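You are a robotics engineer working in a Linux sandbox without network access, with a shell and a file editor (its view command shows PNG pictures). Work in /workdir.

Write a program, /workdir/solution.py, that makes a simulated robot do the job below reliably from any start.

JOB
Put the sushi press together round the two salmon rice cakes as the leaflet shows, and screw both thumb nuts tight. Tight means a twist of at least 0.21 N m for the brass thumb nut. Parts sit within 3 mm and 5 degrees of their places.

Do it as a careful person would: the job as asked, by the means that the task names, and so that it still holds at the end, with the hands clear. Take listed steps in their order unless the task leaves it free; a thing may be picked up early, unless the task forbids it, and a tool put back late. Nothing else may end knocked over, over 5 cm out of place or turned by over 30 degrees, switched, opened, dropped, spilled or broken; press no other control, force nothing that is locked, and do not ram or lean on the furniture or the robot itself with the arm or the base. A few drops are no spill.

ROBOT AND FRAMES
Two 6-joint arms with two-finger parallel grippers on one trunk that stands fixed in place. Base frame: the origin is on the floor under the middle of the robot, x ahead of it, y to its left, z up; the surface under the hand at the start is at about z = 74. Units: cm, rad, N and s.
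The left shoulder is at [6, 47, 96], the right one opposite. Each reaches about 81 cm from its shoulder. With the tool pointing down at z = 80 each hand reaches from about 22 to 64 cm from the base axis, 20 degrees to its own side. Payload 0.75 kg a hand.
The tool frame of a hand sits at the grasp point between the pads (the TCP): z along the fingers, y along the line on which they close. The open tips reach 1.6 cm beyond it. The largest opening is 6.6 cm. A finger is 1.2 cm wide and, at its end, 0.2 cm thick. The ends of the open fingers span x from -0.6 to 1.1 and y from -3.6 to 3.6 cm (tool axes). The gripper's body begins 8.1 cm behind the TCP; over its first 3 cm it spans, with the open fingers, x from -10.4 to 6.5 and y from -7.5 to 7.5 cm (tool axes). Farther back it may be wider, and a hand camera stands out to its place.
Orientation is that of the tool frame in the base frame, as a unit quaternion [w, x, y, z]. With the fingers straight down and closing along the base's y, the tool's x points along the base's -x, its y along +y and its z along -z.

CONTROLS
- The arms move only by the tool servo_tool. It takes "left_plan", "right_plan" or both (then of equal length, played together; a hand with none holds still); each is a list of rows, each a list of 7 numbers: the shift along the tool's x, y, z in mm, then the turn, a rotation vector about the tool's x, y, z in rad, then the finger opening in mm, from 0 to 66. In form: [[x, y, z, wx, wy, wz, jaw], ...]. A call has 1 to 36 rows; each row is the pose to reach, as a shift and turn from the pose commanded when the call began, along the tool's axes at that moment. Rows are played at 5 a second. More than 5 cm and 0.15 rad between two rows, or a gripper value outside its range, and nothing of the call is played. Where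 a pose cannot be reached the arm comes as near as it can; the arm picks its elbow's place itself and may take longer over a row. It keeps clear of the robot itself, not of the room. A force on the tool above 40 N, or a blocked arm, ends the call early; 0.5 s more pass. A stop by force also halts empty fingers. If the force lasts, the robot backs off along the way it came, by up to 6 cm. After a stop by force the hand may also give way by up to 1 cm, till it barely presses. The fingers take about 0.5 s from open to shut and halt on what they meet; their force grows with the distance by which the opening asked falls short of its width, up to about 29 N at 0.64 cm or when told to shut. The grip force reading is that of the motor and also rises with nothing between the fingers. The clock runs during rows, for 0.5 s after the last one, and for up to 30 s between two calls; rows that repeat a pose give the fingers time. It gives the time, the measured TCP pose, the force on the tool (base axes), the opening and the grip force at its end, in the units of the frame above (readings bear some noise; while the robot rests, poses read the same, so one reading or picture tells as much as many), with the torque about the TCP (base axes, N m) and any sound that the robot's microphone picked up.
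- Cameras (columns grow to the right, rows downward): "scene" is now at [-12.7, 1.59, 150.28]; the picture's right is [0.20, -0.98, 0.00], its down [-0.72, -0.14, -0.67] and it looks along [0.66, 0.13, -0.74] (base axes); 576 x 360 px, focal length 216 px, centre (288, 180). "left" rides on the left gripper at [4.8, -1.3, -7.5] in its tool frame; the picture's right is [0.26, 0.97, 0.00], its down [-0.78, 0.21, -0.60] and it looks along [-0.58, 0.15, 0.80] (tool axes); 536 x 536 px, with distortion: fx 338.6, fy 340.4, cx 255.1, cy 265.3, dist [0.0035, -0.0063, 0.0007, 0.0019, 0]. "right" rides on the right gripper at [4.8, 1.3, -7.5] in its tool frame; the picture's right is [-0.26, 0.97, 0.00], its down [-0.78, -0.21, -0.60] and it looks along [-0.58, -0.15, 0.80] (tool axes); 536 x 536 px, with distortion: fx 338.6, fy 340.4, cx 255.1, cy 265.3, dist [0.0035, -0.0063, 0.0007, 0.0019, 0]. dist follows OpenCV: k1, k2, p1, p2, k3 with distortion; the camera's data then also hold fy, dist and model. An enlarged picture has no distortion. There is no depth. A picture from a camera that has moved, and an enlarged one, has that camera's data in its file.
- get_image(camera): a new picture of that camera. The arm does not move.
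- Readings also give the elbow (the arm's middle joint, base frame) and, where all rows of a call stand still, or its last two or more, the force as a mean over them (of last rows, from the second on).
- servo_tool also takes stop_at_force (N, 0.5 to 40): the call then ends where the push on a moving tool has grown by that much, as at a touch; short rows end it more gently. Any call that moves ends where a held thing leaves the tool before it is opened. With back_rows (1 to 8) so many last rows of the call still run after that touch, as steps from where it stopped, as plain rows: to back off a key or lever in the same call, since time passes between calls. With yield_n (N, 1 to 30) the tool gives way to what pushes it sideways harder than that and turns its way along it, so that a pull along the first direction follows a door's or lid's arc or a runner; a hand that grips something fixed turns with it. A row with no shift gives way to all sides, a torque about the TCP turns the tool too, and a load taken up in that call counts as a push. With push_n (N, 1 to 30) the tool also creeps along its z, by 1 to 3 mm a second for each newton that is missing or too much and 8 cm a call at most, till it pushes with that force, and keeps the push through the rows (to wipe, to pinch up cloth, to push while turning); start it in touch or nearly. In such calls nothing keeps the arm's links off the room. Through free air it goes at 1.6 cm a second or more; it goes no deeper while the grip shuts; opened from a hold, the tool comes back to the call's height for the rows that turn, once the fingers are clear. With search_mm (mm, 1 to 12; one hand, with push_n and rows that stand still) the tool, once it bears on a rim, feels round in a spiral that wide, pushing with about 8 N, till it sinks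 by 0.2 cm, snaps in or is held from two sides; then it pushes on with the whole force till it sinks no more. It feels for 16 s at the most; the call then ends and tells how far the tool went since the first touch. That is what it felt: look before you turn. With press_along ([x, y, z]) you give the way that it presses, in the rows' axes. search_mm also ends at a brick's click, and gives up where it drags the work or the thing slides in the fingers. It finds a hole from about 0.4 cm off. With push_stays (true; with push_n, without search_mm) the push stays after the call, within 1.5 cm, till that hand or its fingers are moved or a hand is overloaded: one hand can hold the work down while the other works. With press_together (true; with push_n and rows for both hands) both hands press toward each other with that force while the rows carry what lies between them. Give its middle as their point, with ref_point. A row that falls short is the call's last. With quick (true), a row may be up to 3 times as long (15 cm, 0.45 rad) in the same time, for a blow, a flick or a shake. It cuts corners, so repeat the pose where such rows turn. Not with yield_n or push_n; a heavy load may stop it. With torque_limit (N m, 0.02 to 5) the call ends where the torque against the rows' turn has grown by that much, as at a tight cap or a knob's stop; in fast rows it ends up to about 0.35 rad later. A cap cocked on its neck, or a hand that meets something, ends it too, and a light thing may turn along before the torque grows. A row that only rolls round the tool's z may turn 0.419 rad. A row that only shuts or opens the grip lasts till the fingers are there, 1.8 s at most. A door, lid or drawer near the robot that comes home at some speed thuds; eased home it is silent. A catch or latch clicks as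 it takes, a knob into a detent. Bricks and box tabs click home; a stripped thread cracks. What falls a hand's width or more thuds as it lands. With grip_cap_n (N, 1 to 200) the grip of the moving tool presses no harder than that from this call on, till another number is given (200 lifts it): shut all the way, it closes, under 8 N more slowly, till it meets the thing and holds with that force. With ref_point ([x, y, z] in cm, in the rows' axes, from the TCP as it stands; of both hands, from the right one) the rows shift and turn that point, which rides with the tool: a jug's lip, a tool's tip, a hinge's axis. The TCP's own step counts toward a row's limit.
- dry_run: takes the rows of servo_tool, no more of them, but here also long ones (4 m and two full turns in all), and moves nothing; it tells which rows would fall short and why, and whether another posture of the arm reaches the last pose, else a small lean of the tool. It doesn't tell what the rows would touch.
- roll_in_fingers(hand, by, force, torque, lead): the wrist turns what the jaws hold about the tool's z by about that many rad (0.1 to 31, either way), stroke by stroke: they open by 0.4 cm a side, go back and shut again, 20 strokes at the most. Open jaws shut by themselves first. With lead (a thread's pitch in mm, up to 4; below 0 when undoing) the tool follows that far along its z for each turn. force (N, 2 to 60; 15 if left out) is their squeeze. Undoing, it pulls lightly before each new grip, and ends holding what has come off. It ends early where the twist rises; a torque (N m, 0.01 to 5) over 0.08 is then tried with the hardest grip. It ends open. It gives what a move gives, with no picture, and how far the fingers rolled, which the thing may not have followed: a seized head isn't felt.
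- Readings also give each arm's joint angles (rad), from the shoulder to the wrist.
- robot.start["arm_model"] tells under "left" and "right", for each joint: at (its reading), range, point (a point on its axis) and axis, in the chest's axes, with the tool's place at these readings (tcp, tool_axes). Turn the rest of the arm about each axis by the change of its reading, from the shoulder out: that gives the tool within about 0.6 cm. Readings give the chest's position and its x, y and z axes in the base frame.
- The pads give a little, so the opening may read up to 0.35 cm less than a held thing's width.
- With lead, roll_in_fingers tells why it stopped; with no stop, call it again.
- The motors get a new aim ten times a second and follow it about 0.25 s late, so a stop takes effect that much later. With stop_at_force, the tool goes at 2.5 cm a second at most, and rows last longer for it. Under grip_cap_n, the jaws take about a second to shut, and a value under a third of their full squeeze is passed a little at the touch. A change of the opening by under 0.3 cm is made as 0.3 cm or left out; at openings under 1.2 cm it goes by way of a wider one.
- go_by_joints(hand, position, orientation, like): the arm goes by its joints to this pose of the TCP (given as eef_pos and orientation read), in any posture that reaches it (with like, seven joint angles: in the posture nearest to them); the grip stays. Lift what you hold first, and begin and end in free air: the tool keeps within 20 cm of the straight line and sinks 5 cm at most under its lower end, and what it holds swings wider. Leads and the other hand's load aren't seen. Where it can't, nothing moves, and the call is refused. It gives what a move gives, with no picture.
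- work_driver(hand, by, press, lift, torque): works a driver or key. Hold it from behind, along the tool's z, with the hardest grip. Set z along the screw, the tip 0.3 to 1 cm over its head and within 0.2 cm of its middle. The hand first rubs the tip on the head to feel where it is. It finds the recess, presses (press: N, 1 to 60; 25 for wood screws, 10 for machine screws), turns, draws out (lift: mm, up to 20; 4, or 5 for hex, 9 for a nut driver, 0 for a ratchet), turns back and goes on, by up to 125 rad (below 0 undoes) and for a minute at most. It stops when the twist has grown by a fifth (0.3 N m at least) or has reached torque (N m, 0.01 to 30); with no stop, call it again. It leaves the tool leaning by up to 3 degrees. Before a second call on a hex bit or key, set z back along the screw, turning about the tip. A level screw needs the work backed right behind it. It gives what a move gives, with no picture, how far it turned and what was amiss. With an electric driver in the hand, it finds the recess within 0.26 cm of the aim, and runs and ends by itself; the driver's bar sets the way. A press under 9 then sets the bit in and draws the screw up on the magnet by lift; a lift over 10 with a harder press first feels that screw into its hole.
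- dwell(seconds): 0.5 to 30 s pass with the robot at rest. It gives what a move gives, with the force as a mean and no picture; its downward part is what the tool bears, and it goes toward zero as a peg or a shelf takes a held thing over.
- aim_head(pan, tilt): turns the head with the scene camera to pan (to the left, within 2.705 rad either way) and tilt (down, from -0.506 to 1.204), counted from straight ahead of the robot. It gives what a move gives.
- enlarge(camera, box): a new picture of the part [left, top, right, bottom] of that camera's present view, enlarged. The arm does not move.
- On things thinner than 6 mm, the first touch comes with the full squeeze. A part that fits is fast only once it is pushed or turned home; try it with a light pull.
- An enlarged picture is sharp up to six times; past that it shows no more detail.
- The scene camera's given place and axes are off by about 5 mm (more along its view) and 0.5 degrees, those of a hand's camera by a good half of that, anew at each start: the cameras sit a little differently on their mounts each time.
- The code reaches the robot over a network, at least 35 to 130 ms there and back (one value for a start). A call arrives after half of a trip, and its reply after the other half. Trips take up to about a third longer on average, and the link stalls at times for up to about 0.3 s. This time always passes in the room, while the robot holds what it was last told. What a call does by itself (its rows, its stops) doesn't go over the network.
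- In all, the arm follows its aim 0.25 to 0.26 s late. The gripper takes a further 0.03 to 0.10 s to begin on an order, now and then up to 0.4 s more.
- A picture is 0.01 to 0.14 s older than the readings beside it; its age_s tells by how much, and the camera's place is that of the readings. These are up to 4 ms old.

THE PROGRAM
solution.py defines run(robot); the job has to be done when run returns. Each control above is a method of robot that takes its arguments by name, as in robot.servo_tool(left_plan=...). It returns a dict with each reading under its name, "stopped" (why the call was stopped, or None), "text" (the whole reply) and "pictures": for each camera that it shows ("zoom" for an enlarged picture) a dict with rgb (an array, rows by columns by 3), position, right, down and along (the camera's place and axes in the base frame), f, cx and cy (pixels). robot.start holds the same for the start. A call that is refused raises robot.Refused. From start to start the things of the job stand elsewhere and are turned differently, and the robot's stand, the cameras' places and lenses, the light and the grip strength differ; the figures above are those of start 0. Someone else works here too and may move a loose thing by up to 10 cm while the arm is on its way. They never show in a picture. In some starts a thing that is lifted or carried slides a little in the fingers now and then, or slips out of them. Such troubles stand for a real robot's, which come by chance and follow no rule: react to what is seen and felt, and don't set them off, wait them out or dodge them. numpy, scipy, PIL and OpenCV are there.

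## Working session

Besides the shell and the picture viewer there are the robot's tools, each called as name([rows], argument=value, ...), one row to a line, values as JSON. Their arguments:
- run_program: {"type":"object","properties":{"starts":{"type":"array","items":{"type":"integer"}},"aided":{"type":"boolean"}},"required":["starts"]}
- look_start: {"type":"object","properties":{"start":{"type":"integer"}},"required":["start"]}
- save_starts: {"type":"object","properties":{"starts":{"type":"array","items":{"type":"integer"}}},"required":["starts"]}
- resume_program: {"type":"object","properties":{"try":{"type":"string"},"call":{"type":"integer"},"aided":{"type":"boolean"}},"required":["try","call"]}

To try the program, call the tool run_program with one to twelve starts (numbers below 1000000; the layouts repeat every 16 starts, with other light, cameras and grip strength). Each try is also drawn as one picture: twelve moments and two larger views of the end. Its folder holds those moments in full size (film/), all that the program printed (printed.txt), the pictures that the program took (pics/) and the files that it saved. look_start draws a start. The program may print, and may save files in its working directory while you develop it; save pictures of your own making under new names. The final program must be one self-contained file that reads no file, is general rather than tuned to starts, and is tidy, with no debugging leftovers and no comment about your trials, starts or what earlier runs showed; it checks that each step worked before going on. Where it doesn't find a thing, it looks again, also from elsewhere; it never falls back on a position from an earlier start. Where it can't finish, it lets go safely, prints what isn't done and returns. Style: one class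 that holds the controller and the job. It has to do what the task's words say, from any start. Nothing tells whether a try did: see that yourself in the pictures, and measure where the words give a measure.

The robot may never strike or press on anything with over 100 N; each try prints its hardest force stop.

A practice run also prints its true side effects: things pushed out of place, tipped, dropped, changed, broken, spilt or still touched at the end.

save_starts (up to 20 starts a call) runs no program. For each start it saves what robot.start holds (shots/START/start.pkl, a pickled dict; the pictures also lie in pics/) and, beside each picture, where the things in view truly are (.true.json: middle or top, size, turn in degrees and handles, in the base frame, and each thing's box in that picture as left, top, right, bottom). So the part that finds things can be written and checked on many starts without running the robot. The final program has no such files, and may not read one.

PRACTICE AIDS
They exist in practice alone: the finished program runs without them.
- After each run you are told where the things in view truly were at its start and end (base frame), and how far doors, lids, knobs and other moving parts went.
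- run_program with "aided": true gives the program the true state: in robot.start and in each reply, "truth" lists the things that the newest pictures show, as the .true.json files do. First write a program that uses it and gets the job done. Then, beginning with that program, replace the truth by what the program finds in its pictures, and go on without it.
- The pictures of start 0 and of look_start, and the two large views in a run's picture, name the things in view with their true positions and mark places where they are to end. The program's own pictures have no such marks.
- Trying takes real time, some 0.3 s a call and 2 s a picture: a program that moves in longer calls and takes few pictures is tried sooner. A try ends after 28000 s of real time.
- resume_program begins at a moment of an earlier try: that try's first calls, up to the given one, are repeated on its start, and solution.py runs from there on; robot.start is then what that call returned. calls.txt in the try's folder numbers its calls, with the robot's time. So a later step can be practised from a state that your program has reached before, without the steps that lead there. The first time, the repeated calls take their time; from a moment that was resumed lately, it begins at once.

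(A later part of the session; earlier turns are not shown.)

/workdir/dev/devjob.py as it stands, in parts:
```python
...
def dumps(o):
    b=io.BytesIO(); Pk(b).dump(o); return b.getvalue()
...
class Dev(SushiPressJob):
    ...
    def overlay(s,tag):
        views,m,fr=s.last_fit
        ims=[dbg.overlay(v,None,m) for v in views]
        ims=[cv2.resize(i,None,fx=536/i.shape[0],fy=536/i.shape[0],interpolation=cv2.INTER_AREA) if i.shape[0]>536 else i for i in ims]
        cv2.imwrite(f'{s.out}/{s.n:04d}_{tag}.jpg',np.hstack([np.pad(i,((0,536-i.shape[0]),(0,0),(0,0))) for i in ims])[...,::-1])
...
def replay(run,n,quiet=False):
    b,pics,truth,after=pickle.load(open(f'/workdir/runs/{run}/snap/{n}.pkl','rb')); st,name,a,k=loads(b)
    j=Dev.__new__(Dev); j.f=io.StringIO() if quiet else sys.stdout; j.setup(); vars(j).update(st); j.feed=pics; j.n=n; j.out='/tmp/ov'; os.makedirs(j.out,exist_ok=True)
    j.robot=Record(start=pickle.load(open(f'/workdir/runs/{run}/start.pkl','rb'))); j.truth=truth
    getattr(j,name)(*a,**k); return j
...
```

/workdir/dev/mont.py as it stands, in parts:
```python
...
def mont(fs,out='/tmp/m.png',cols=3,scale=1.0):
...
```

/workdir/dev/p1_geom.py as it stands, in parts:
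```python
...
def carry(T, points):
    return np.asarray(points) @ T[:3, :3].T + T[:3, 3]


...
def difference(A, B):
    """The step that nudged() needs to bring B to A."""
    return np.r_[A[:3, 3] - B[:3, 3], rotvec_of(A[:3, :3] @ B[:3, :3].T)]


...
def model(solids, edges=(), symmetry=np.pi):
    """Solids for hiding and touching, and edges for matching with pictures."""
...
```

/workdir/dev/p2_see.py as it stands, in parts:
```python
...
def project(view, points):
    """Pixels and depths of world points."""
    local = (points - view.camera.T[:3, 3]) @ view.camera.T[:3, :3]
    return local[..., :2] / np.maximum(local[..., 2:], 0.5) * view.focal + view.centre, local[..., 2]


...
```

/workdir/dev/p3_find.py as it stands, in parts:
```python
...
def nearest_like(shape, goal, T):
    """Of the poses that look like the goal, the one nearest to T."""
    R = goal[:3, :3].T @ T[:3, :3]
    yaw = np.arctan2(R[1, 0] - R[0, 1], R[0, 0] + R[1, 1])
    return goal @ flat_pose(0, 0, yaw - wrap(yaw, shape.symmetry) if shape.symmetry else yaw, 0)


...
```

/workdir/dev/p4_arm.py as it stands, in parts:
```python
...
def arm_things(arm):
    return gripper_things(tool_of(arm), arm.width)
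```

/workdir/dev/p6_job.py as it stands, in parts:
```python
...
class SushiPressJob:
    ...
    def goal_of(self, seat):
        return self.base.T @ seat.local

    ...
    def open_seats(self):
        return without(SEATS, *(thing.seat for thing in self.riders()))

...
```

```bash
cd /workdir/dev; cat devjob.py res.sh nt.sh x_truth.py mont.py; ls ../runs; cat dbg.py
```

```text
"""development wrapper: logs calls, fits and notes; snapshots each look for offline replay"""
import sys,os,time,traceback,pickle,copy,io
sys.path.insert(0,'/workdir/dev')
import p6_job, p3_find, dbg
from p6_job import *
np.set_printoptions(linewidth=200,precision=2,suppress=True)
IDS={id(m):('m',n) for n,m in MODELS.items()}|{id(x):('s',i) for i,x in enumerate(SEATS)}
class Pk(pickle.Pickler):
    def persistent_id(s,o): return IDS.get(id(o))
class Un(pickle.Unpickler):
    def persistent_load(s,p): return MODELS[p[1]] if p[0]=='m' else SEATS[p[1]]
def dumps(o):
    b=io.BytesIO(); Pk(b).dump(o); return b.getvalue()
def loads(b): return Un(io.BytesIO(b)).load()
def pack(p): return {**p,'rgb':cv2.imencode('.png',p['rgb'],[cv2.IMWRITE_PNG_COMPRESSION,1])[1]}
def unpack(p): return {**p,'rgb':cv2.imdecode(p['rgb'],1)}
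OWN=('robot','f','n','t0','rt','steps','tc','truth','last_fit','pics','out','feed')
class Dev(SushiPressJob):
    verbose=True; out='ov'; feed=None
    def __init__(s,robot):
        s.f=open('notes.txt','w'); os.makedirs('ov',exist_ok=True); os.makedirs('snap',exist_ok=True); s.setup()
        pickle.dump({k:v for k,v in robot.start.items()},open('start.pkl','wb'))
        super().__init__(robot)
    def setup(s):
        s.n=0; s.t0=time.time(); s.rt=0; s.steps=[]; s.tc=0; s.truth=None; s.pics=[]
        def fit_(views,subjects,things,freedoms,*a):
            m=p3_find.fit(views,subjects,things,freedoms,*a); s.last_fit=(views,m,freedoms); return m
        p6_job.fit=fit_
    def note(s,*a):
        print(f'[{s.n} t={s.rt:.0f} w={time.time()-s.t0:.0f}]',*[round(float(x),3) if isinstance(x,(float,np.floating)) else x for x in a],file=s.f,flush=True)
    def call(s,control,**k):
        if s.feed is not None:
            if control not in('get_image','enlarge'): raise KeyboardInterrupt('replay wants to move')
            return {'pictures':{n:unpack(p) for n,p in s.feed.pop(0).items()}}
        t=time.time()
        try: r=super().call(control,**k)
        except s.robot.Refused as e: s.n+=1; s.note('REFUSED',control,e); raise
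        s.tc+=time.time()-t; s.n+=1; s.rt=r.get('time',s.rt)
        if control in('get_image','enlarge'): s.pics.append(r['pictures'])
        if r.get('truth'): s.truth=r['truth']
        if r.get('stopped') or control in('roll_in_fingers',) or 'sound' in r['text'] or 'heard' in r['text']: s.note('TEXT',control,[l for l in r['text'].split('\n') if not l.startswith(('left_','right_','chest','head','time'))])
        return r
    def follow(s,arms,paths,wound=False,**k):
        before=[tool_of(a) for a in arms]
        super().follow(arms,paths,wound,**k)
        for a,p,b in zip(arms,paths,before):
            s.steps.append((s.n,a.name,len(p),wound,difference(p[-1],b),difference(tool_of(a),p[-1]),a.q.copy(),a.q-joints_for(a,a.command,a.q)[0],a.wrench))
            if s.verbose: s.note('   mv',a.name[0],len(p),'want',difference(p[-1],b)[:3],'err',difference(tool_of(a),p[-1])[:3],np.degrees(difference(tool_of(a),p[-1])[3:]).round(1),'F',a.wrench[:3].round(0))
    def overlay(s,tag):
        views,m,fr=s.last_fit
        ims=[dbg.overlay(v,None,m) for v in views]
        ims=[cv2.resize(i,None,fx=536/i.shape[0],fy=536/i.shape[0],interpolation=cv2.INTER_AREA) if i.shape[0]>536 else i for i in ims]
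        cv2.imwrite(f'{s.out}/{s.n:04d}_{tag}.jpg',np.hstack([np.pad(i,((0,536-i.shape[0]),(0,0),(0,0))) for i in ims])[...,::-1])
    def state(s): return {k:v for k,v in vars(s).items() if k not in OWN}
    def snapped(s,name,a,k):
        b=dumps((s.state(),name,a,k)); s.pics=[]
        try: return getattr(SushiPressJob,name)(s,*a,**k)
        finally:
            if s.feed is None: pickle.dump((b,[{n:pack(p) for n,p in d.items()} for d in s.pics],s.truth,dumps(s.state())),open(f'snap/{s.n}.pkl','wb'))
    def look(s,arm,part=None,*a,**k):
        r=s.snapped('look',(arm,part,*a),k); s.overlay('look')
        fr=s.last_fit[2]; f=lambda x:(x.total[:3],np.degrees(x.total[3:]).round(1))
        s.note('look',arm.name[0],'hand',*f(fr[0]),*(('part',*f(fr[-1]),round(part.support,2),int(part.seen)) if part is not None else ()),
               *(('obs',*f(fr[1])) if k.get('helpers') else ()),' '.join(f'{t.name[:2]}{t.support:.1f}' for t in s.things if t.seen>10 and t.support<0.75))
        return r
    def scan(s,*a,**k):
        r=s.snapped('scan',a,k); s.overlay('scan')
        s.note('scan',len(s.things),' '.join(f'{t.name[:2]}{t.support:.2f}' for t in s.things if t.support<0.85),p3_find.DEBUG if s.things and len(p3_find.DEBUG)<8 else ''); p3_find.DEBUG.clear()
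        return r
    def load_state(s,run,n):
        "the state after snapshot n of that run"
        vars(s).update(loads(pickle.load(open(f'/workdir/runs/{run}/snap/{n}.pkl','rb'))[3]))
        s.n=n
        for t in s.things: t.model=MODELS[t.name]
    def set_jaw(s,arm,o,**k):
        super().set_jaw(arm,o,**k)
        if o==0: s.note('grip',arm.name,arm.width)
for name in 'take put_down fit_part slide_base screw_down line_up lower'.split():
    def wrap_(name=name):
        orig=getattr(SushiPressJob,name)
        def f(s,*a,**k):
            s.note('>>',name,*[getattr(x,'name',x if isinstance(x,float) else '') for x in a]); return orig(s,*a,**k)
        setattr(Dev,name,f)
    wrap_()
def replay(run,n,quiet=False):
    b,pics,truth,after=pickle.load(open(f'/workdir/runs/{run}/snap/{n}.pkl','rb')); st,name,a,k=loads(b)
    j=Dev.__new__(Dev); j.f=io.StringIO() if quiet else sys.stdout; j.setup(); vars(j).update(st); j.feed=pics; j.n=n; j.out='/tmp/ov'; os.makedirs(j.out,exist_ok=True)
    j.robot=Record(start=pickle.load(open(f'/workdir/runs/{run}/start.pkl','rb'))); j.truth=truth
    getattr(j,name)(*a,**k); return j
def run(robot,script=None):
    j=Dev(robot)
    try: (script or Dev.run)(j)
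    except BaseException as e:
        j.note('EXC',traceback.format_exc()); print('EXC',repr(e))
    finally:
        j.note('end'); pickle.dump(j.steps,open('steps.pkl','wb'))
def resume(run_,n,then=lambda j:j.work()):
    def script(j): j.load_state(run_,n); then(j)
    def go(robot):
        robot.start=pickle.load(open(f'/workdir/runs/{run_}/start.pkl','rb')); run(robot,script)
    return go
if __name__=='__main__':
    import glob
    r=glob.glob(f'/workdir/runs/{int(sys.argv[1]):03d}_*')[0].split('/')[-1]
    for n in sys.argv[2:]: replay(r,int(n))
#!/bin/bash
# res.sh RUN N : solution.py resumes from snapshot N of RUN;  res.sh : plain dev run
if [ -z "$1" ]; then printf "import sys; sys.path.insert(0,'/workdir/dev')\nfrom devjob import run\n" > /workdir/solution.py
else printf "import sys; sys.path.insert(0,'/workdir/dev')\nimport devjob\ndef run(robot): devjob.resume('$1',$2)(robot)\n" > /workdir/solution.py; fi
#!/bin/bash
# nt.sh RUNDIRPREFIX [pattern]: notes without moves
cat /workdir/runs/$1*/notes.txt | grep -v "${2:-   mv\|>> lower\|>> take\|>> line_up\|^  }" | sed 's/ t=[0-9]* w=[0-9]*//; s/np.float64//g; s/  */ /g; s/\([0-9]\.[0-9][0-9]\)[0-9][0-9]*/\1/g' | cut -c1-190
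import json
def run(robot):
    r=robot.get_image(camera='scene')
    for t in r['truth']:
        if any(k in t['name'] for k in ('base','long','cake')): print(t['name'][:8],t['centre'],t['size'],t['yaw'],t['tilt'],t['foot_top_z'])
import sys,glob
from PIL import Image, ImageDraw
def mont(fs,out='/tmp/m.png',cols=3,scale=1.0):
    ims=[Image.open(f).convert('RGB') if isinstance(f,str) else Image.fromarray(f) for f in fs]
    if scale!=1: ims=[i.resize((int(i.width*scale),int(i.height*scale)),Image.LANCZOS) for i in ims]
    w=max(i.width for i in ims); h=max(i.height for i in ims)
    W=Image.new('RGB',(w*min(cols,len(ims)),h*((len(ims)+cols-1)//cols)))
    for k,i in enumerate(ims):
        if isinstance(fs[k],str): ImageDraw.Draw(i).text((3,3),fs[k].split('/')[-1],fill=(255,255,0))
        W.paste(i,((k%cols)*w,(k//cols)*h))
    W.save(out)
if __name__=='__main__':
    mont(sys.argv[3:],cols=int(sys.argv[1]),scale=float(sys.argv[2]))
002_start1
003_start4
004_start4
005_start4
006_start16
006_start17
006_start18
006_start19
006_start20
006_start21
006_start22
006_start23
007_start17
008_start0
009_start0
010_start0
010_start5
011_start0
012_start0
013_start0
014_start0
015_start0
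016_start0
import os
os.environ.setdefault('OMP_NUM_THREADS','1')
from p2_see import *
import pickle
from mont import mont
np.set_printoptions(linewidth=200,precision=2,suppress=True)
NAMES={'sushi press base':'base','long slotted board':'long board','short slotted board':'short board','salmon rice cake':'cake','pressing block':'block','clamp bar':'bar','brass thumb nut':'nut','blue oblong platter':'platter','leaflet':'leaflet'}
def truth_things(tr):
    return [new_thing(NAMES[t['name']],flat_pose(*t['centre'][:2],np.radians(t['yaw']),t['foot_top_z'][0])) for t in tr if t['name'] in NAMES and t['tilt']<3]
def overlay(view,things=None,matches=None,s=1.0):
    im=cv2.resize(view.rgb.clip(0,255).astype(np.uint8),None,fx=s,fy=s,interpolation=cv2.INTER_CUBIC)
    def dot_(p,c,r=1):
        q=(p+0.5)*s-0.5; cv2.circle(im,(int(round(q[0]*8)),int(round(q[1]*8))),int(r*6),c,-1,cv2.LINE_AA,3)
    if matches is None:
        for p in visible_edges(view,things,things,4).pixel: dot_(p,(0,255,255))
    else:
        for m in matches:
            if m.view is view:
                px=m.found-m.miss[:,None]*m.normal
                for p,w,e,n in zip(px,m.weight,m.miss,m.noise): dot_(p,(0,255,0) if w>0 and abs(e)<0.7*n else (255,0,0) if w>0 else (0,100,255))
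    return im
PAL=np.array([[128,128,128],[255,220,130],[150,60,20],[0,200,0],[255,100,100],[0,0,255],[200,200,0],[0,0,0],[255,255,255]],np.uint8)
def labels(view):
    o=view.odds[:9].copy(); o[GREY]-=o[PAPER]
    return (PAL[o.argmax(0)]*(o.max(0)>0.3)[...,None]+np.uint8([255,0,255])*(o.max(0)<=0.3)[...,None]).astype(np.uint8)
def cam_of(pic): return Record(T=camera_pose(pic))
def load(run): return pickle.load(open(f'/workdir/runs/{run}/log.pkl','rb'))
def read_pose(r,h): return pose(r[h+'_eef_pos'],Rotation.from_quat(np.roll(r[h+'_orientation'],-1)).as_matrix())
```

```bash
cd /workdir/dev; ./nt.sh 015 | tail -40; ls ../runs/015_start0/ov ../runs/015_start0
```

```text
[193] look r hand [ 0.19 -0.05 -0.19] [ 0.3 -0.6 -0.4] part [ 0.02 -0. 0.14] [0.5 0.3 0.5] 0.91 98 obs [ 0.22 0.22 -0.07] [-0.1 0.1 -0.2] 
[198] look r hand [-0.01 0.02 0.01] [ 0. -0. -0.] part [-0.01 -0.01 0.01] [ 0. 0.2 -0. ] 0.93 86 obs [-0.01 0. 0. ] [-0.1 -0. 0.1] bl0.6
[205] look r hand [ 0.02 -0.01 -0.03] [-0. 0. -0.] part [-0.01 -0. 0. ] [ 0. 0.2 -0. ] 0.87 87 obs [-0.03 -0.01 0. ] [ 0.1 0. -0.1] bl0.6
[218] look r hand [ 0.03 0.04 -0.02] [0. 0. 0.] part [ 0.01 -0.01 0.04] [0.1 0.1 0. ] 0.23 48 obs [ 0.02 -0.03 -0.02] [ 0. -0. -0.] ca0.2
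[218] left 0.03
[225] look r hand [-0.02 -0.02 -0.03] [-0.1 0. -0.1] part [0.09 0.13 0. ] [-0.8 -0.5 -0.1] 0.75 128 obs [ 0.03 -0.04 -0. ] [-0. 0. 0.1] 
[225] seated [ 0.11 0.1 0. -0.01 -0.01 -0. ] 0.75
[233] scan 15 ca0.79 []
[233] way cake ('right', (4.14), (0.19))
[233] >> fit_part cake
[235] look r hand [-0.13 -0.03 0.29] [0.2 0.3 0.2] 
[237] look r hand [ 0.02 -0.01 -0.03] [-0. 0. 0.1] 
[243] grip right 4.22
[244] grip right 4.22
[250] look r hand [ 0.18 0.05 -0.17] [-0.1 -0.1 -0.1] part [ 0.27 -0.03 -0.3 ] [ 2. -1.1 1.3] 0.64 111 obs [ 0.06 -0.1 -0.09] [-0.1 0.2 0. ] ca0.6
[255] look r hand [-0.02 -0. 0. ] [-0. -0. 0.] part [ 0.01 0. -0.01] [ 0.2 -0.1 -0.1] 0.61 102 obs [-0.02 -0. -0.01] [ 0. 0.1 -0.1] ca0.7 ca0.6
[262] look r hand [ 0.04 -0.01 -0. ] [ 0.1 -0.1 0.1] part [ 0.03 0. -0.02] [ 0. 0.9 -0. ] 0.56 96 obs [ 0.02 -0.01 0.04] [-0. -0. 0.1] ca0.7 ca0.6 lo0.4
[270] look r hand [ 0.02 -0.01 0. ] [ 0. -0. 0.] part [-0. 0. -0.] [0.1 0.1 0. ] 0.56 95 obs [-0.02 -0. 0.01] [ 0.1 0.1 -0. ] ca0.7 ca0.6 lo0.4
[281] look r hand [-0.03 0.02 -0.03] [ 0. 0. -0.] part [ 0.02 -0.01 0.03] [-0.1 -0.4 -0.1] 0.34 61 obs [ 0.02 -0.01 0.01] [-0. 0. -0.] ca0.4 ca0.3 lo0.0
[281] left -0.04
[288] look r hand [-0.06 0. 0. ] [-0.1 -0.2 -0. ] part [-0.06 0.01 0.05] [-0.6 -0.8 -0.2] 0.83 128 obs [ 0.02 -0. 0.03] [-0. 0. 0.] ba0.6 ca0.4 lo0.0
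[288] seated [-0.04 -0.01 0.05 -0.01 -0.01 -0. ] 0.82
[296] scan 15 ba0.79 ca0.76 lo0.18 []
[296] way short board ('left', (1.68), (0.04))
[296] >> fit_part short board
[298] look l hand [-0.15 0.09 0.25] [ 0.4 -0.2 0.2] le0.6 lo0.2
[300] look l hand [ 0. -0.07 -0.08] [ 0.1 -0.1 0. ] le0.6 lo0.2
[305] grip left 1.07
[306] grip left 1.07
[312] look l hand [-0.11 -0.06 -0.07] [ 0.2 -0. -0.1] part [ 0.14 -0. 0.17] [-0. 1. -0.6] 0.89 242 obs [ 0. -0.04 -0.18] [ 0.3 -0.1 0.3] le0.6 ba0.7 lo0.2
[322] look l hand [ 0.02 0.02 -0.01] [-0. 0. 0.] part [-0.02 0. 0.01] [-0. 0. 0.1] 0.7 222 obs [-0.01 -0.02 -0.01] [ 0.1 -0. -0.1] le0.6 ba0.7 ca0.7 lo0.2 sh0.7
[335] look l hand [ 0.03 -0.02 0.02] [ 0.1 -0. -0.1] part [-0.02 0. -0. ] [ 0.1 -0.1 0.1] 0.64 174 obs [-0.01 0. -0. ] [ 0.1 -0. -0.1] le0.6 ba0.7 ca0.5 lo0.2 sh0.6
[351] look l hand [-0.02 0.01 -0.04] [ 0.1 0.1 -0. ] part [-0.04 0. 0.03] [-0.3 5.6 -0.1] 0.54 112 obs [-0.06 0.01 -0.07] [-0. 0. 0.] le0.6 ba0.6 ca0.5 lo0.1 sh0.5
[351] left 0.19
[358] look l hand [-0. -0.01 0.03] [-0.1 0. 0.1] part [0.21 0.21 0.72] [ 3.8 5.1 -0.6] 0.61 168 obs [-0.05 0.01 -0.07] [ 0.1 -0. -0.1] le0.6 ba0.6 ca0.5 lo0.4 lo0.1 sh0.6
[358] seated [ 0.03 0.34 0.73 0.07 0.09 -0.01] 0.61
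[358] EXC Traceback (most recent call last):
RuntimeError: the short board did not go home

[358] end
../runs/015_start0:
calls.txt
film
film.png
notes.txt
ov
pics
printed.txt
snap
solution.py
start.pkl
steps.pkl

../runs/015_start0/ov:
0177_scan.jpg
0179_look.jpg
0181_look.jpg
0193_look.jpg
0198_look.jpg
0205_look.jpg
0218_look.jpg
0225_look.jpg
0233_scan.jpg
0235_look.jpg
0237_look.jpg
0250_look.jpg
0255_look.jpg
0262_look.jpg
0270_look.jpg
0281_look.jpg
0288_look.jpg
0296_scan.jpg
0298_look.jpg
0300_look.jpg
0312_look.jpg
0322_look.jpg
0335_look.jpg
0351_look.jpg
0358_look.jpg
```

View /workdir/start0/pics/000_scene.png

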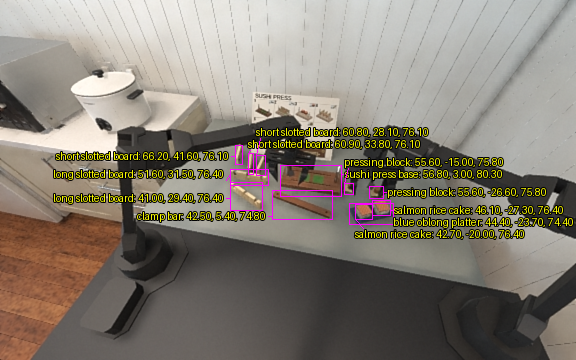

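```bash
cd /workdir/dev; R=../runs/015_start0/ov; python3 mont.py 1 1.0 $R/0250_look.jpg $R/0255_look.jpg $R/0262_look.jpg
```

```text
(no output)
```

View /tmp/m.png

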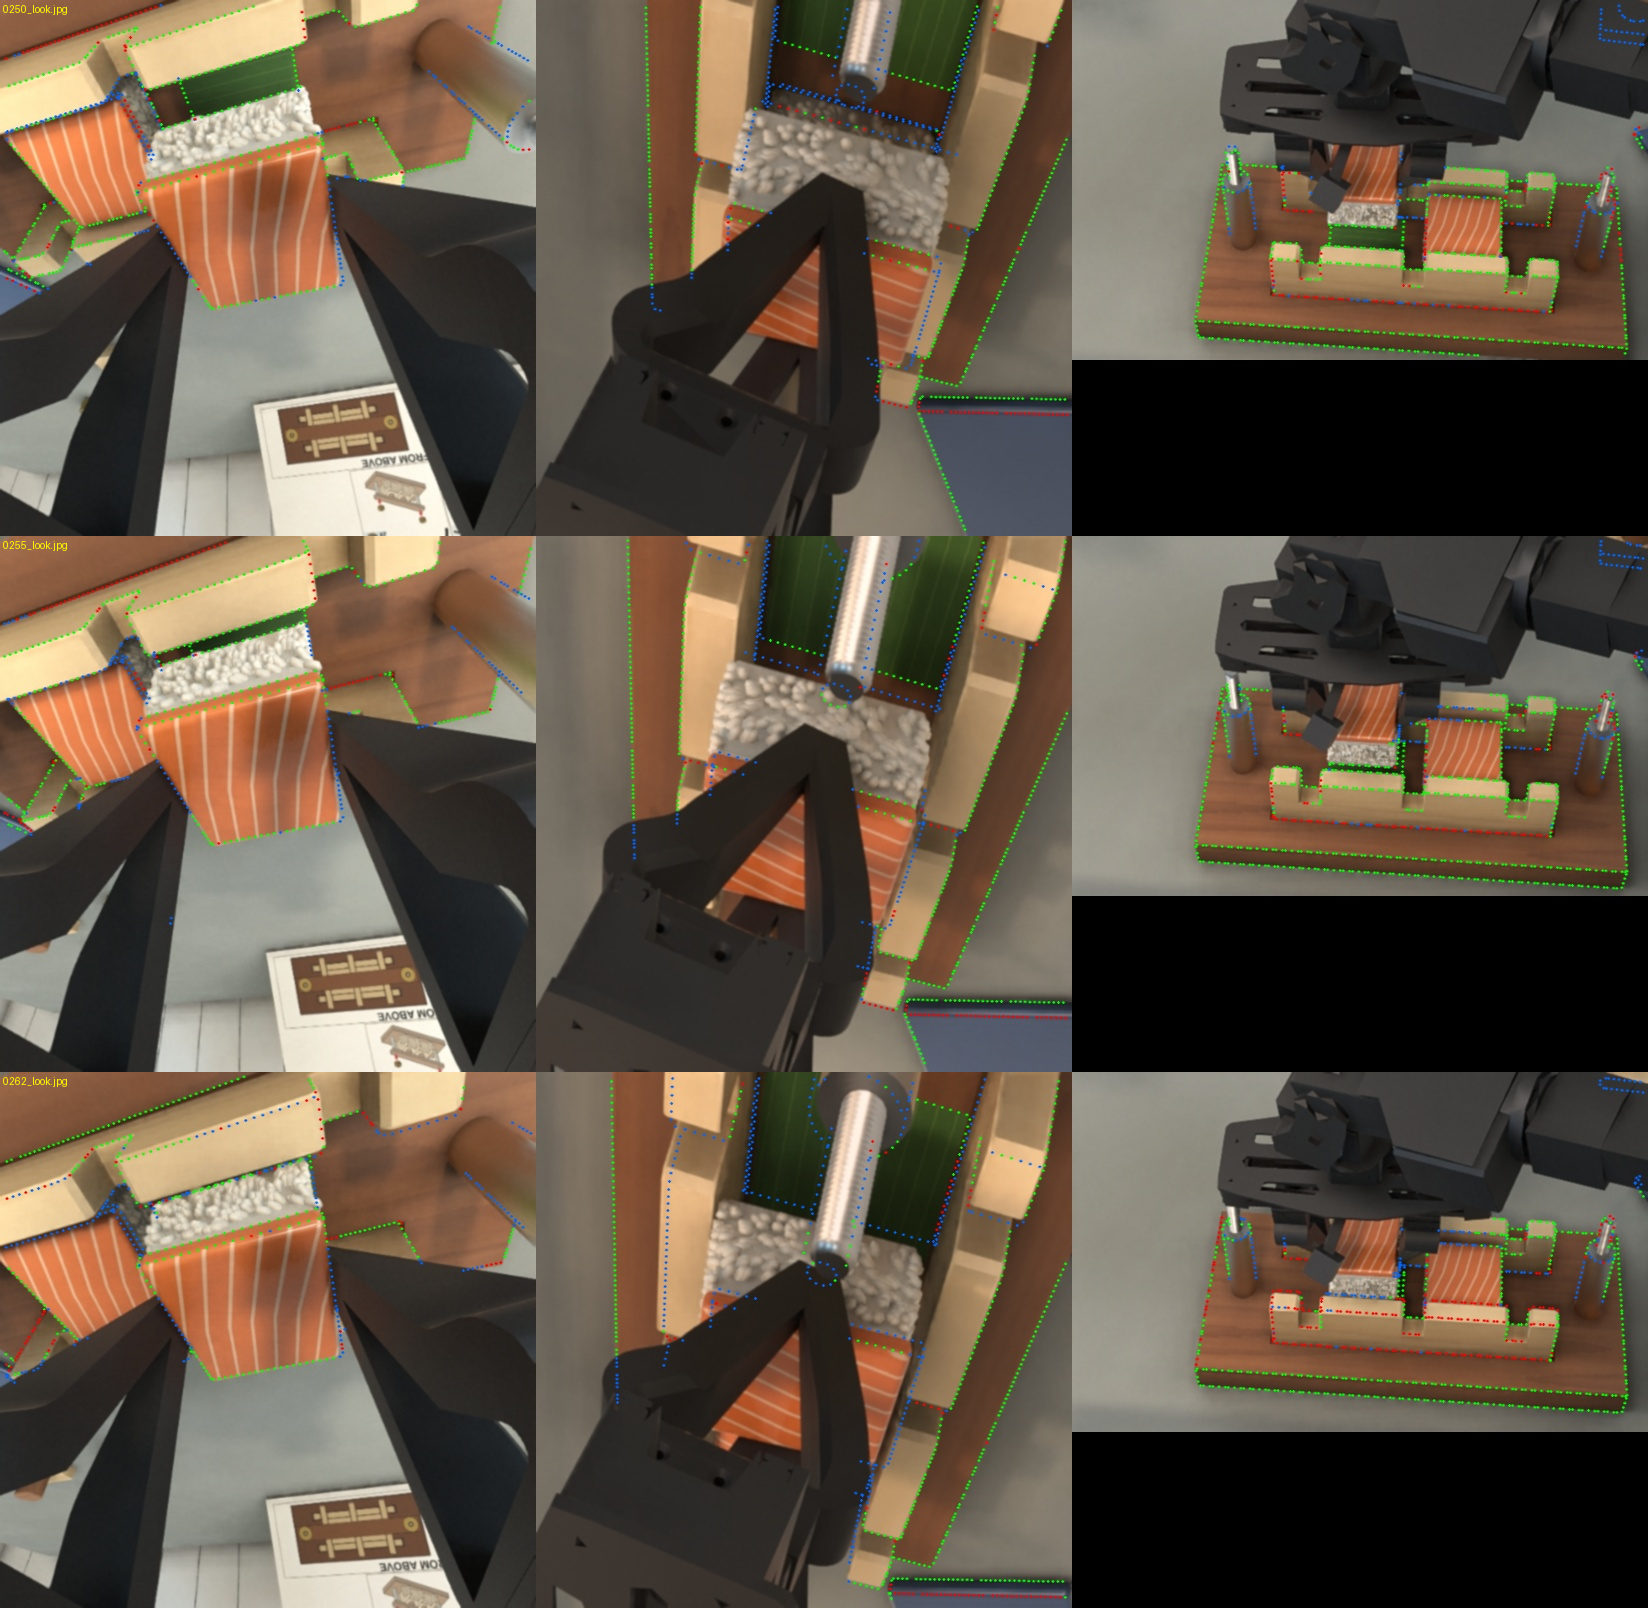

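```bash
cd /workdir/dev; sed -n 240,265p ../runs/015_start0/calls.txt | cut -c1-150; cat > x_truth.py <<'E'
import json
def run(robot):
    r=robot.get_image(camera='scene')
    for t in r['truth']:
        if any(k in t['name'] for k in ('base','long','cake')): print(json.dumps(t)[:400])
E
cp x_truth.py ../solution.py
```

```text
240 318.2 s servo_tool
241 319.0 s servo_tool
242 319.8 s servo_tool
243 322.4 s servo_tool
244 323.8 s servo_tool
245 324.9 s servo_tool
246 330.9 s servo_tool
247 336.4 s servo_tool
248 336.5 s get_image
249 336.6 s enlarge
250 336.7 s enlarge
251 337.7 s servo_tool
252 338.5 s servo_tool
253 338.5 s get_image
254 338.6 s enlarge
255 338.7 s enlarge
256 339.7 s servo_tool
257 340.5 s servo_tool
258 341.3 s servo_tool
259 342.1 s servo_tool
260 342.2 s get_image
261 342.3 s enlarge
262 342.4 s enlarge
263 343.4 s servo_tool
264 344.1 s servo_tool
265 344.9 s servo_tool
```

resume_program(try="015_start0", call=255, aided=true)

```text
start 0: the program ran to its end; ended at 339 s after 1 calls; force stops 0; side effects: press cake1 is still touched; picture: runs/017_start0/film.png
truly, at the start (base frame, cm): sushi press base middle [56.8, 3.0, 80.3], turned -90.0 degrees; long slotted board middle [41.0, 29.4, 76.4], turned -117.0 degrees; salmon rice cake middle [42.7, -20.0, 76.4], turned -61.0 degrees; pressing block middle [55.6, -15.0, 75.8], turned -94.0 degrees; long slotted board middle [51.6, 31.5, 76.4], turned -92.0 degrees; salmon rice cake middle [46.1, -27.3, 76.4], turned -68.0 degrees; pressing block middle [55.6, -26.6, 75.8], turned -86.0 degrees; short slotted board middle [66.2, 41.6, 76.1], turned 10.0 degrees; short slotted board middle [60.9, 33.8, 76.1], turned 13.0 degrees; short slotted board middle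 [60.8, 28.1, 76.1], turned -3.0 degrees; clamp bar middle [42.5, 5.4, 74.8], turned -104.0 degrees; brass thumb nut middle [62.1, -17.7, 74.8], turned 89.0 degrees; brass thumb nut middle [64.9, -24.7, 74.8], turned 55.0 degrees; blue oblong platter middle [44.4, -23.7, 74.4], turned -65.0 degrees
truly, at the end (base frame, cm): sushi press base middle [32.1, 0.6, 80.3], turned -89.0 degrees; long slotted board middle [35.3, 0.7, 78.2], turned 91.0 degrees; salmon rice cake middle [32.2, -2.4, 78.0], turned -89.0 degrees; pressing block middle [55.6, -15.0, 75.8], turned -94.0 degrees; long slotted board middle [28.9, 0.6, 78.2], turned -89.0 degrees; salmon rice cake middle [31.8, 3.9, 82.5], turned -90.0 degrees; pressing block middle [55.6, -26.6, 75.8], turned -86.0 degrees; short slotted board middle [66.2, 41.6, 76.1], turned 10.0 degrees; short slotted board middle [60.9, 33.8, 76.1], turned 13.0 degrees; short slotted board middle [60.8, 28.1, 76.1], turned -3.0 degrees; clamp bar middle [48.7, 50.7, 74.8], turned 0.0 degrees; brass thumb nut middle [62.1, -17.7, 74.8], turned 89.0 degrees; brass thumb nut middle [64.9, -24.7, 74.8], turned 55.0 degrees; blue oblong platter middle [44.4, -23.7, 74.4], turned -65.0 degrees
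{"name": "sushi press base", "centre": [32.1, 0.6, 80.3], "size": [27.0, 12.0, 12.6], "yaw": -89.0, "tilt": 0, "foot_top_z": [74.0, 86.6]}
{"name": "long slotted board", "centre": [35.3, 0.7, 78.2], "size": [17.6, 1.2, 4.8], "yaw": 91.0, "tilt": 0, "foot_top_z": [75.8, 80.6]}
{"name": "salmon rice cake", "centre": [32.2, -2.4, 78.0], "size": [4.7, 4.7, 3.2], "yaw": -89.0, "tilt": 0, "foot_top_z": [76.4, 79.6]}
{"name": "long slotted board", "centre": [28.9, 0.6, 78.2], "size": [17.6, 1.2, 4.8], "yaw": -89.0, "tilt": 0, "foot_top_z": [75.8, 80.6]}
{"name": "salmon rice cake", "centre": [31.8, 3.9, 82.5], "size": [4.7, 4.7, 3.2], "yaw": -90.0, "tilt": 2, "foot_top_z": [80.8, 84.2]}
{"name": "blue oblong platter", "centre": [44.4, -23.7, 74.4], "size": [16.5, 7.8, 0.8], "yaw": -65.0, "tilt": 0, "foot_top_z": [74.0, 74.8]}
```

```bash
cd /workdir/dev; cat > x_c2.py <<'E'
from devjob import *
import sys
run,n=sys.argv[1],int(sys.argv[2])
j=replay(run,n)
views,m,fr=j.last_fit
arm=[a for a in j.arms if a.load is not None][0]; part=arm.load
print(difference(part.T,nearest_like(part.model,j.goal_of(j.open_seats()[0]),part.T)))
everything=j.things+arm_things(j.arms[0])+arm_things(j.arms[1])
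ims=[]
for v in views:
    px=project(v,carry(part.T,part.model.skin))[0]; c=(px.min(0)+px.max(0))/2; h=max(np.ptp(px,axis=0))/2+15
    s=600/(2*h)
    for mm in (0,1):
        im=dbg.overlay(v,None,m if mm else [],s=s)
        x0,y0=((c-h)*s).astype(int); im=np.pad(im,((600,600),(600,600),(0,0)))[y0+600:y0+1200,x0+600:x0+1200]; ims.append(im)
from mont import mont
mont(ims[0::2]+ims[1::2],cols=3)
E
OMP_NUM_THREADS=1 python3 x_c2.py 015_start0 255
```

```text
[255 t=0 w=0] look r hand [-0.02 -0.    0.  ] [-0. -0.  0.] part [ 0.01  0.   -0.01] [ 0.2 -0.1 -0.1] 0.61 102 obs [-0.02 -0.   -0.01] [ 0.   0.1 -0.1] ca0.7 ca0.6
[-0.02  0.    4.69  0.   -0.   -0.  ]
```

View /tmp/m.png

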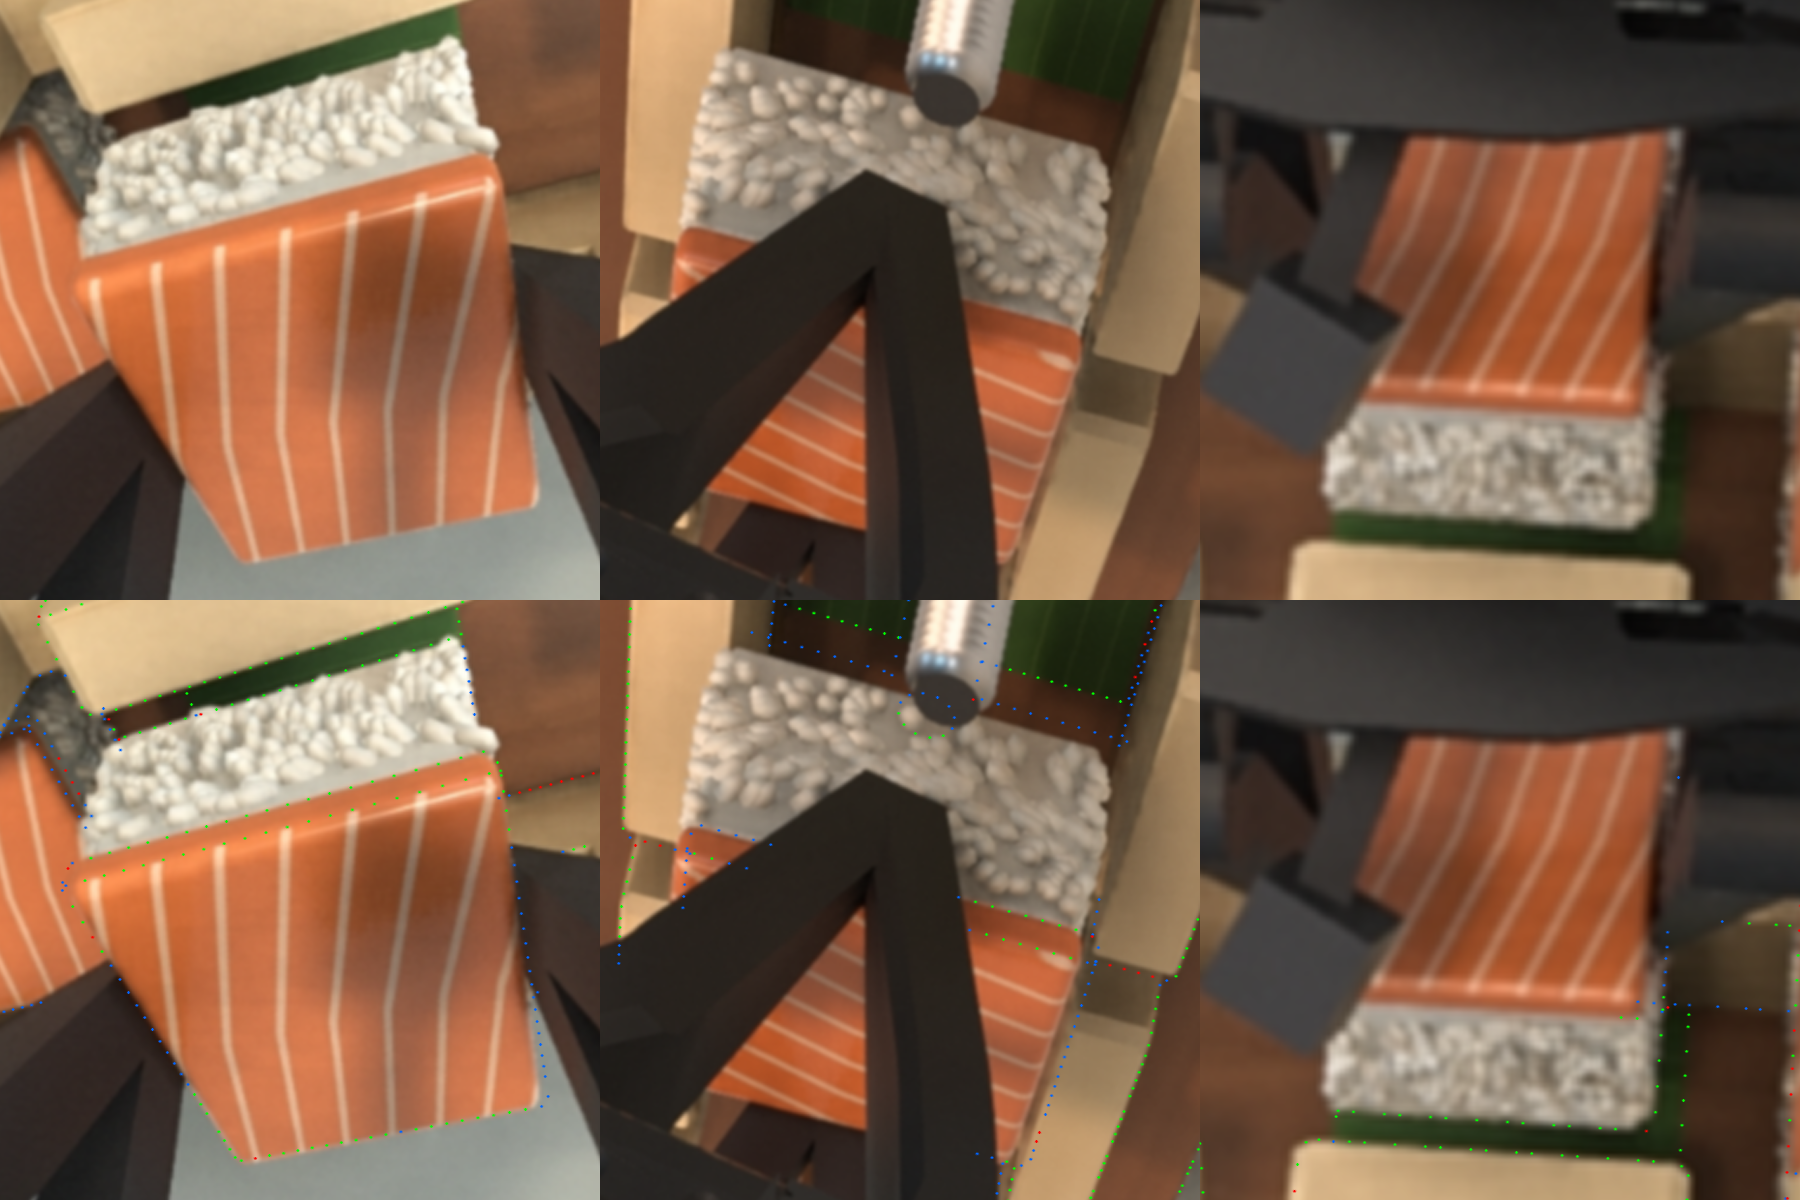

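```bash
cd /workdir/dev; cat dimfit.py | head -70
```

```text
from dbg import *
import p1_geom, sys, copy
def setmodels(D,scenes):
    M=build_models(D)
    for sc in scenes:
        for t in sc.th: t.model=M[t.name]
    return M
def load_scene(run,upto=None,skipnames=()):
    L=load(run)
    tr=[r['truth'] for n,k,r in L if n=='get_image'][0]
    th=truth_things(tr); vs=[]; cams=[]; scam=None; white={}; lastcam=None
    for i,(n,k,r) in enumerate(L[:upto]):
        if n not in('get_image','enlarge'): continue
        c=k['camera']; pic=r['pictures'][c if n=='get_image' else 'zoom']
        if c=='scene':
            if scam is None: scam=cam_of(pic); scam.name='scene'; cams.append(scam)
            if n=='get_image': continue
            cam=scam
        elif n=='get_image':
            cam=lastcam=cam_of(pic,rd[c+'_eef_pos'] if 0 else None); cam.name=c; cams.append(cam)
            prev=[rr for nn,kk,rr in L[:i+1] if 'left_eef_pos' in rr][-1]
            cam.pivot=carry(inverse(cam.T),np.array(prev[c+'_eef_pos'])); cam.q=prev[c+'_joint angles']; cam.reading=prev
        else: cam=lastcam
        v=new_view(pic,cam); v.zoom=n=='enlarge'; v.i=i
        white[c]=table_white(v,th,white.get(c)); v.white=white[c]; v.odds=colour_odds(v.rgb,v.white).astype(np.float16); vs.append(v)
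    return Record(th=th,vs=vs,cams=[c for c in cams if any(v.camera is c for v in vs)],run=run)
def init(sc):
    for cam in sc.cams:
        vs=[v for v in sc.vs if v.camera is cam]
        if cam.name=='scene': align_coarsely(vs[1],sc.th,32)
        else: align_coarsely(vs[0],sc.th,48,np.radians([-4,-2,0,2,4]))
        fit(vs[:1] if cam.name!='scene' else vs,sc.th,[(cam,[.7]*3+[.03]*3)],(14,10,6,4))
def frees(sc): return [(c,[.7]*3+[.03]*3) for c in sc.cams]+[(t,[.04,.04,1e-4,1e-5,1e-5,.005]) for t in sc.th]
def dimstep(D,scenes,keys,reach=(5,3),use=lambda m:True):
    M=setmodels(D,scenes); dM={}
    for k in keys:
        D2=dict(D); D2[k]+=1e-5; dM[k]=build_models(D2)
    H=np.eye(len(keys))/0.2**2; g=np.zeros(len(keys))
    for sc in scenes:
        fr=frees(sc); ms=sc.ms=fit(sc.vs,sc.th,fr,reach)
        slot={id(b):6*i for i,(b,_) in enumerate(fr)}; n=6*len(fr)
        N=np.zeros((n+len(keys),)*2); N[:n,:n]=np.diag(np.concatenate([1/np.square(s) for _,s in fr])); b=np.zeros(n+len(keys))
        for m in ms:
            if not use(m): continue
            point,camera=carry(m.thing.T,m.edges.local),m.view.camera
            pixel,depth=project(m.view,point); miss=np.sum((m.found-pixel)*m.edges.normal,1)
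            gain=m.edges.normal*m.view.focal/depth[:,None]
            gain=np.c_[gain,-np.sum(m.edges.normal*(pixel-m.view.centre),1)/depth]@camera.T[:3,:3].T
            J=np.zeros((len(point),len(b)))
            for body,sign in((m.thing,1),(camera,-1)):
                J[:,slot[id(body)]:slot[id(body)]+6]=sign*np.c_[gain,np.cross(point-carry(body.T,body.pivot),gain)]
            a=M[m.thing.name]; ix=m.edges.index
            ax=a.point[ix]-(a.kind[ix]==CORNER)[:,None]*a.radius[ix,None]*(a.n1[ix]+a.n2[ix])/(1+np.sum(a.n1[ix]*a.n2[ix],1,keepdims=True)+1e-6)
            for j,k in enumerate(keys):
                c=dM[k][m.thing.name]
                if len(c.point)!=len(a.point): continue
                dr=(c.radius[ix]-a.radius[ix])[:,None]
                dp=c.point[ix]-a.point[ix]+dr*(m.edges.local-a.point[ix])/np.maximum(a.radius[ix,None],1e-6)
                J[:,n+j]=np.sum(gain*(dp@m.thing.T[:3,:3].T),1)/1e-5
            px=0.03*m.view.focal[0]/depth
            w=m.weight/(1+(miss/np.maximum(2.0,2*px))**2)**2/(1+px**2)
            N+=J.T@(J*w[:,None]); b+=J.T@(w*miss)
        S=np.linalg.solve(N[:n,:n],np.c_[N[:n,n:],b[:n]])
        H+=N[n:,n:]-N[n:,:n]@S[:,:-1]; g+=b[n:]-N[n:,:n]@S[:,-1]
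    st=np.linalg.solve(H,g)
    for k,s in zip(keys,st): D[k]+=float(np.clip(s,-.2,.2))
    return np.sqrt(np.diag(np.linalg.inv(H)))
if __name__=='__main__':
    D=dict(DIM)
    scs=[load_scene('005_start4',22),load_scene('004_start4',27),load_scene('006_start17'),load_scene('006_start22')]
```

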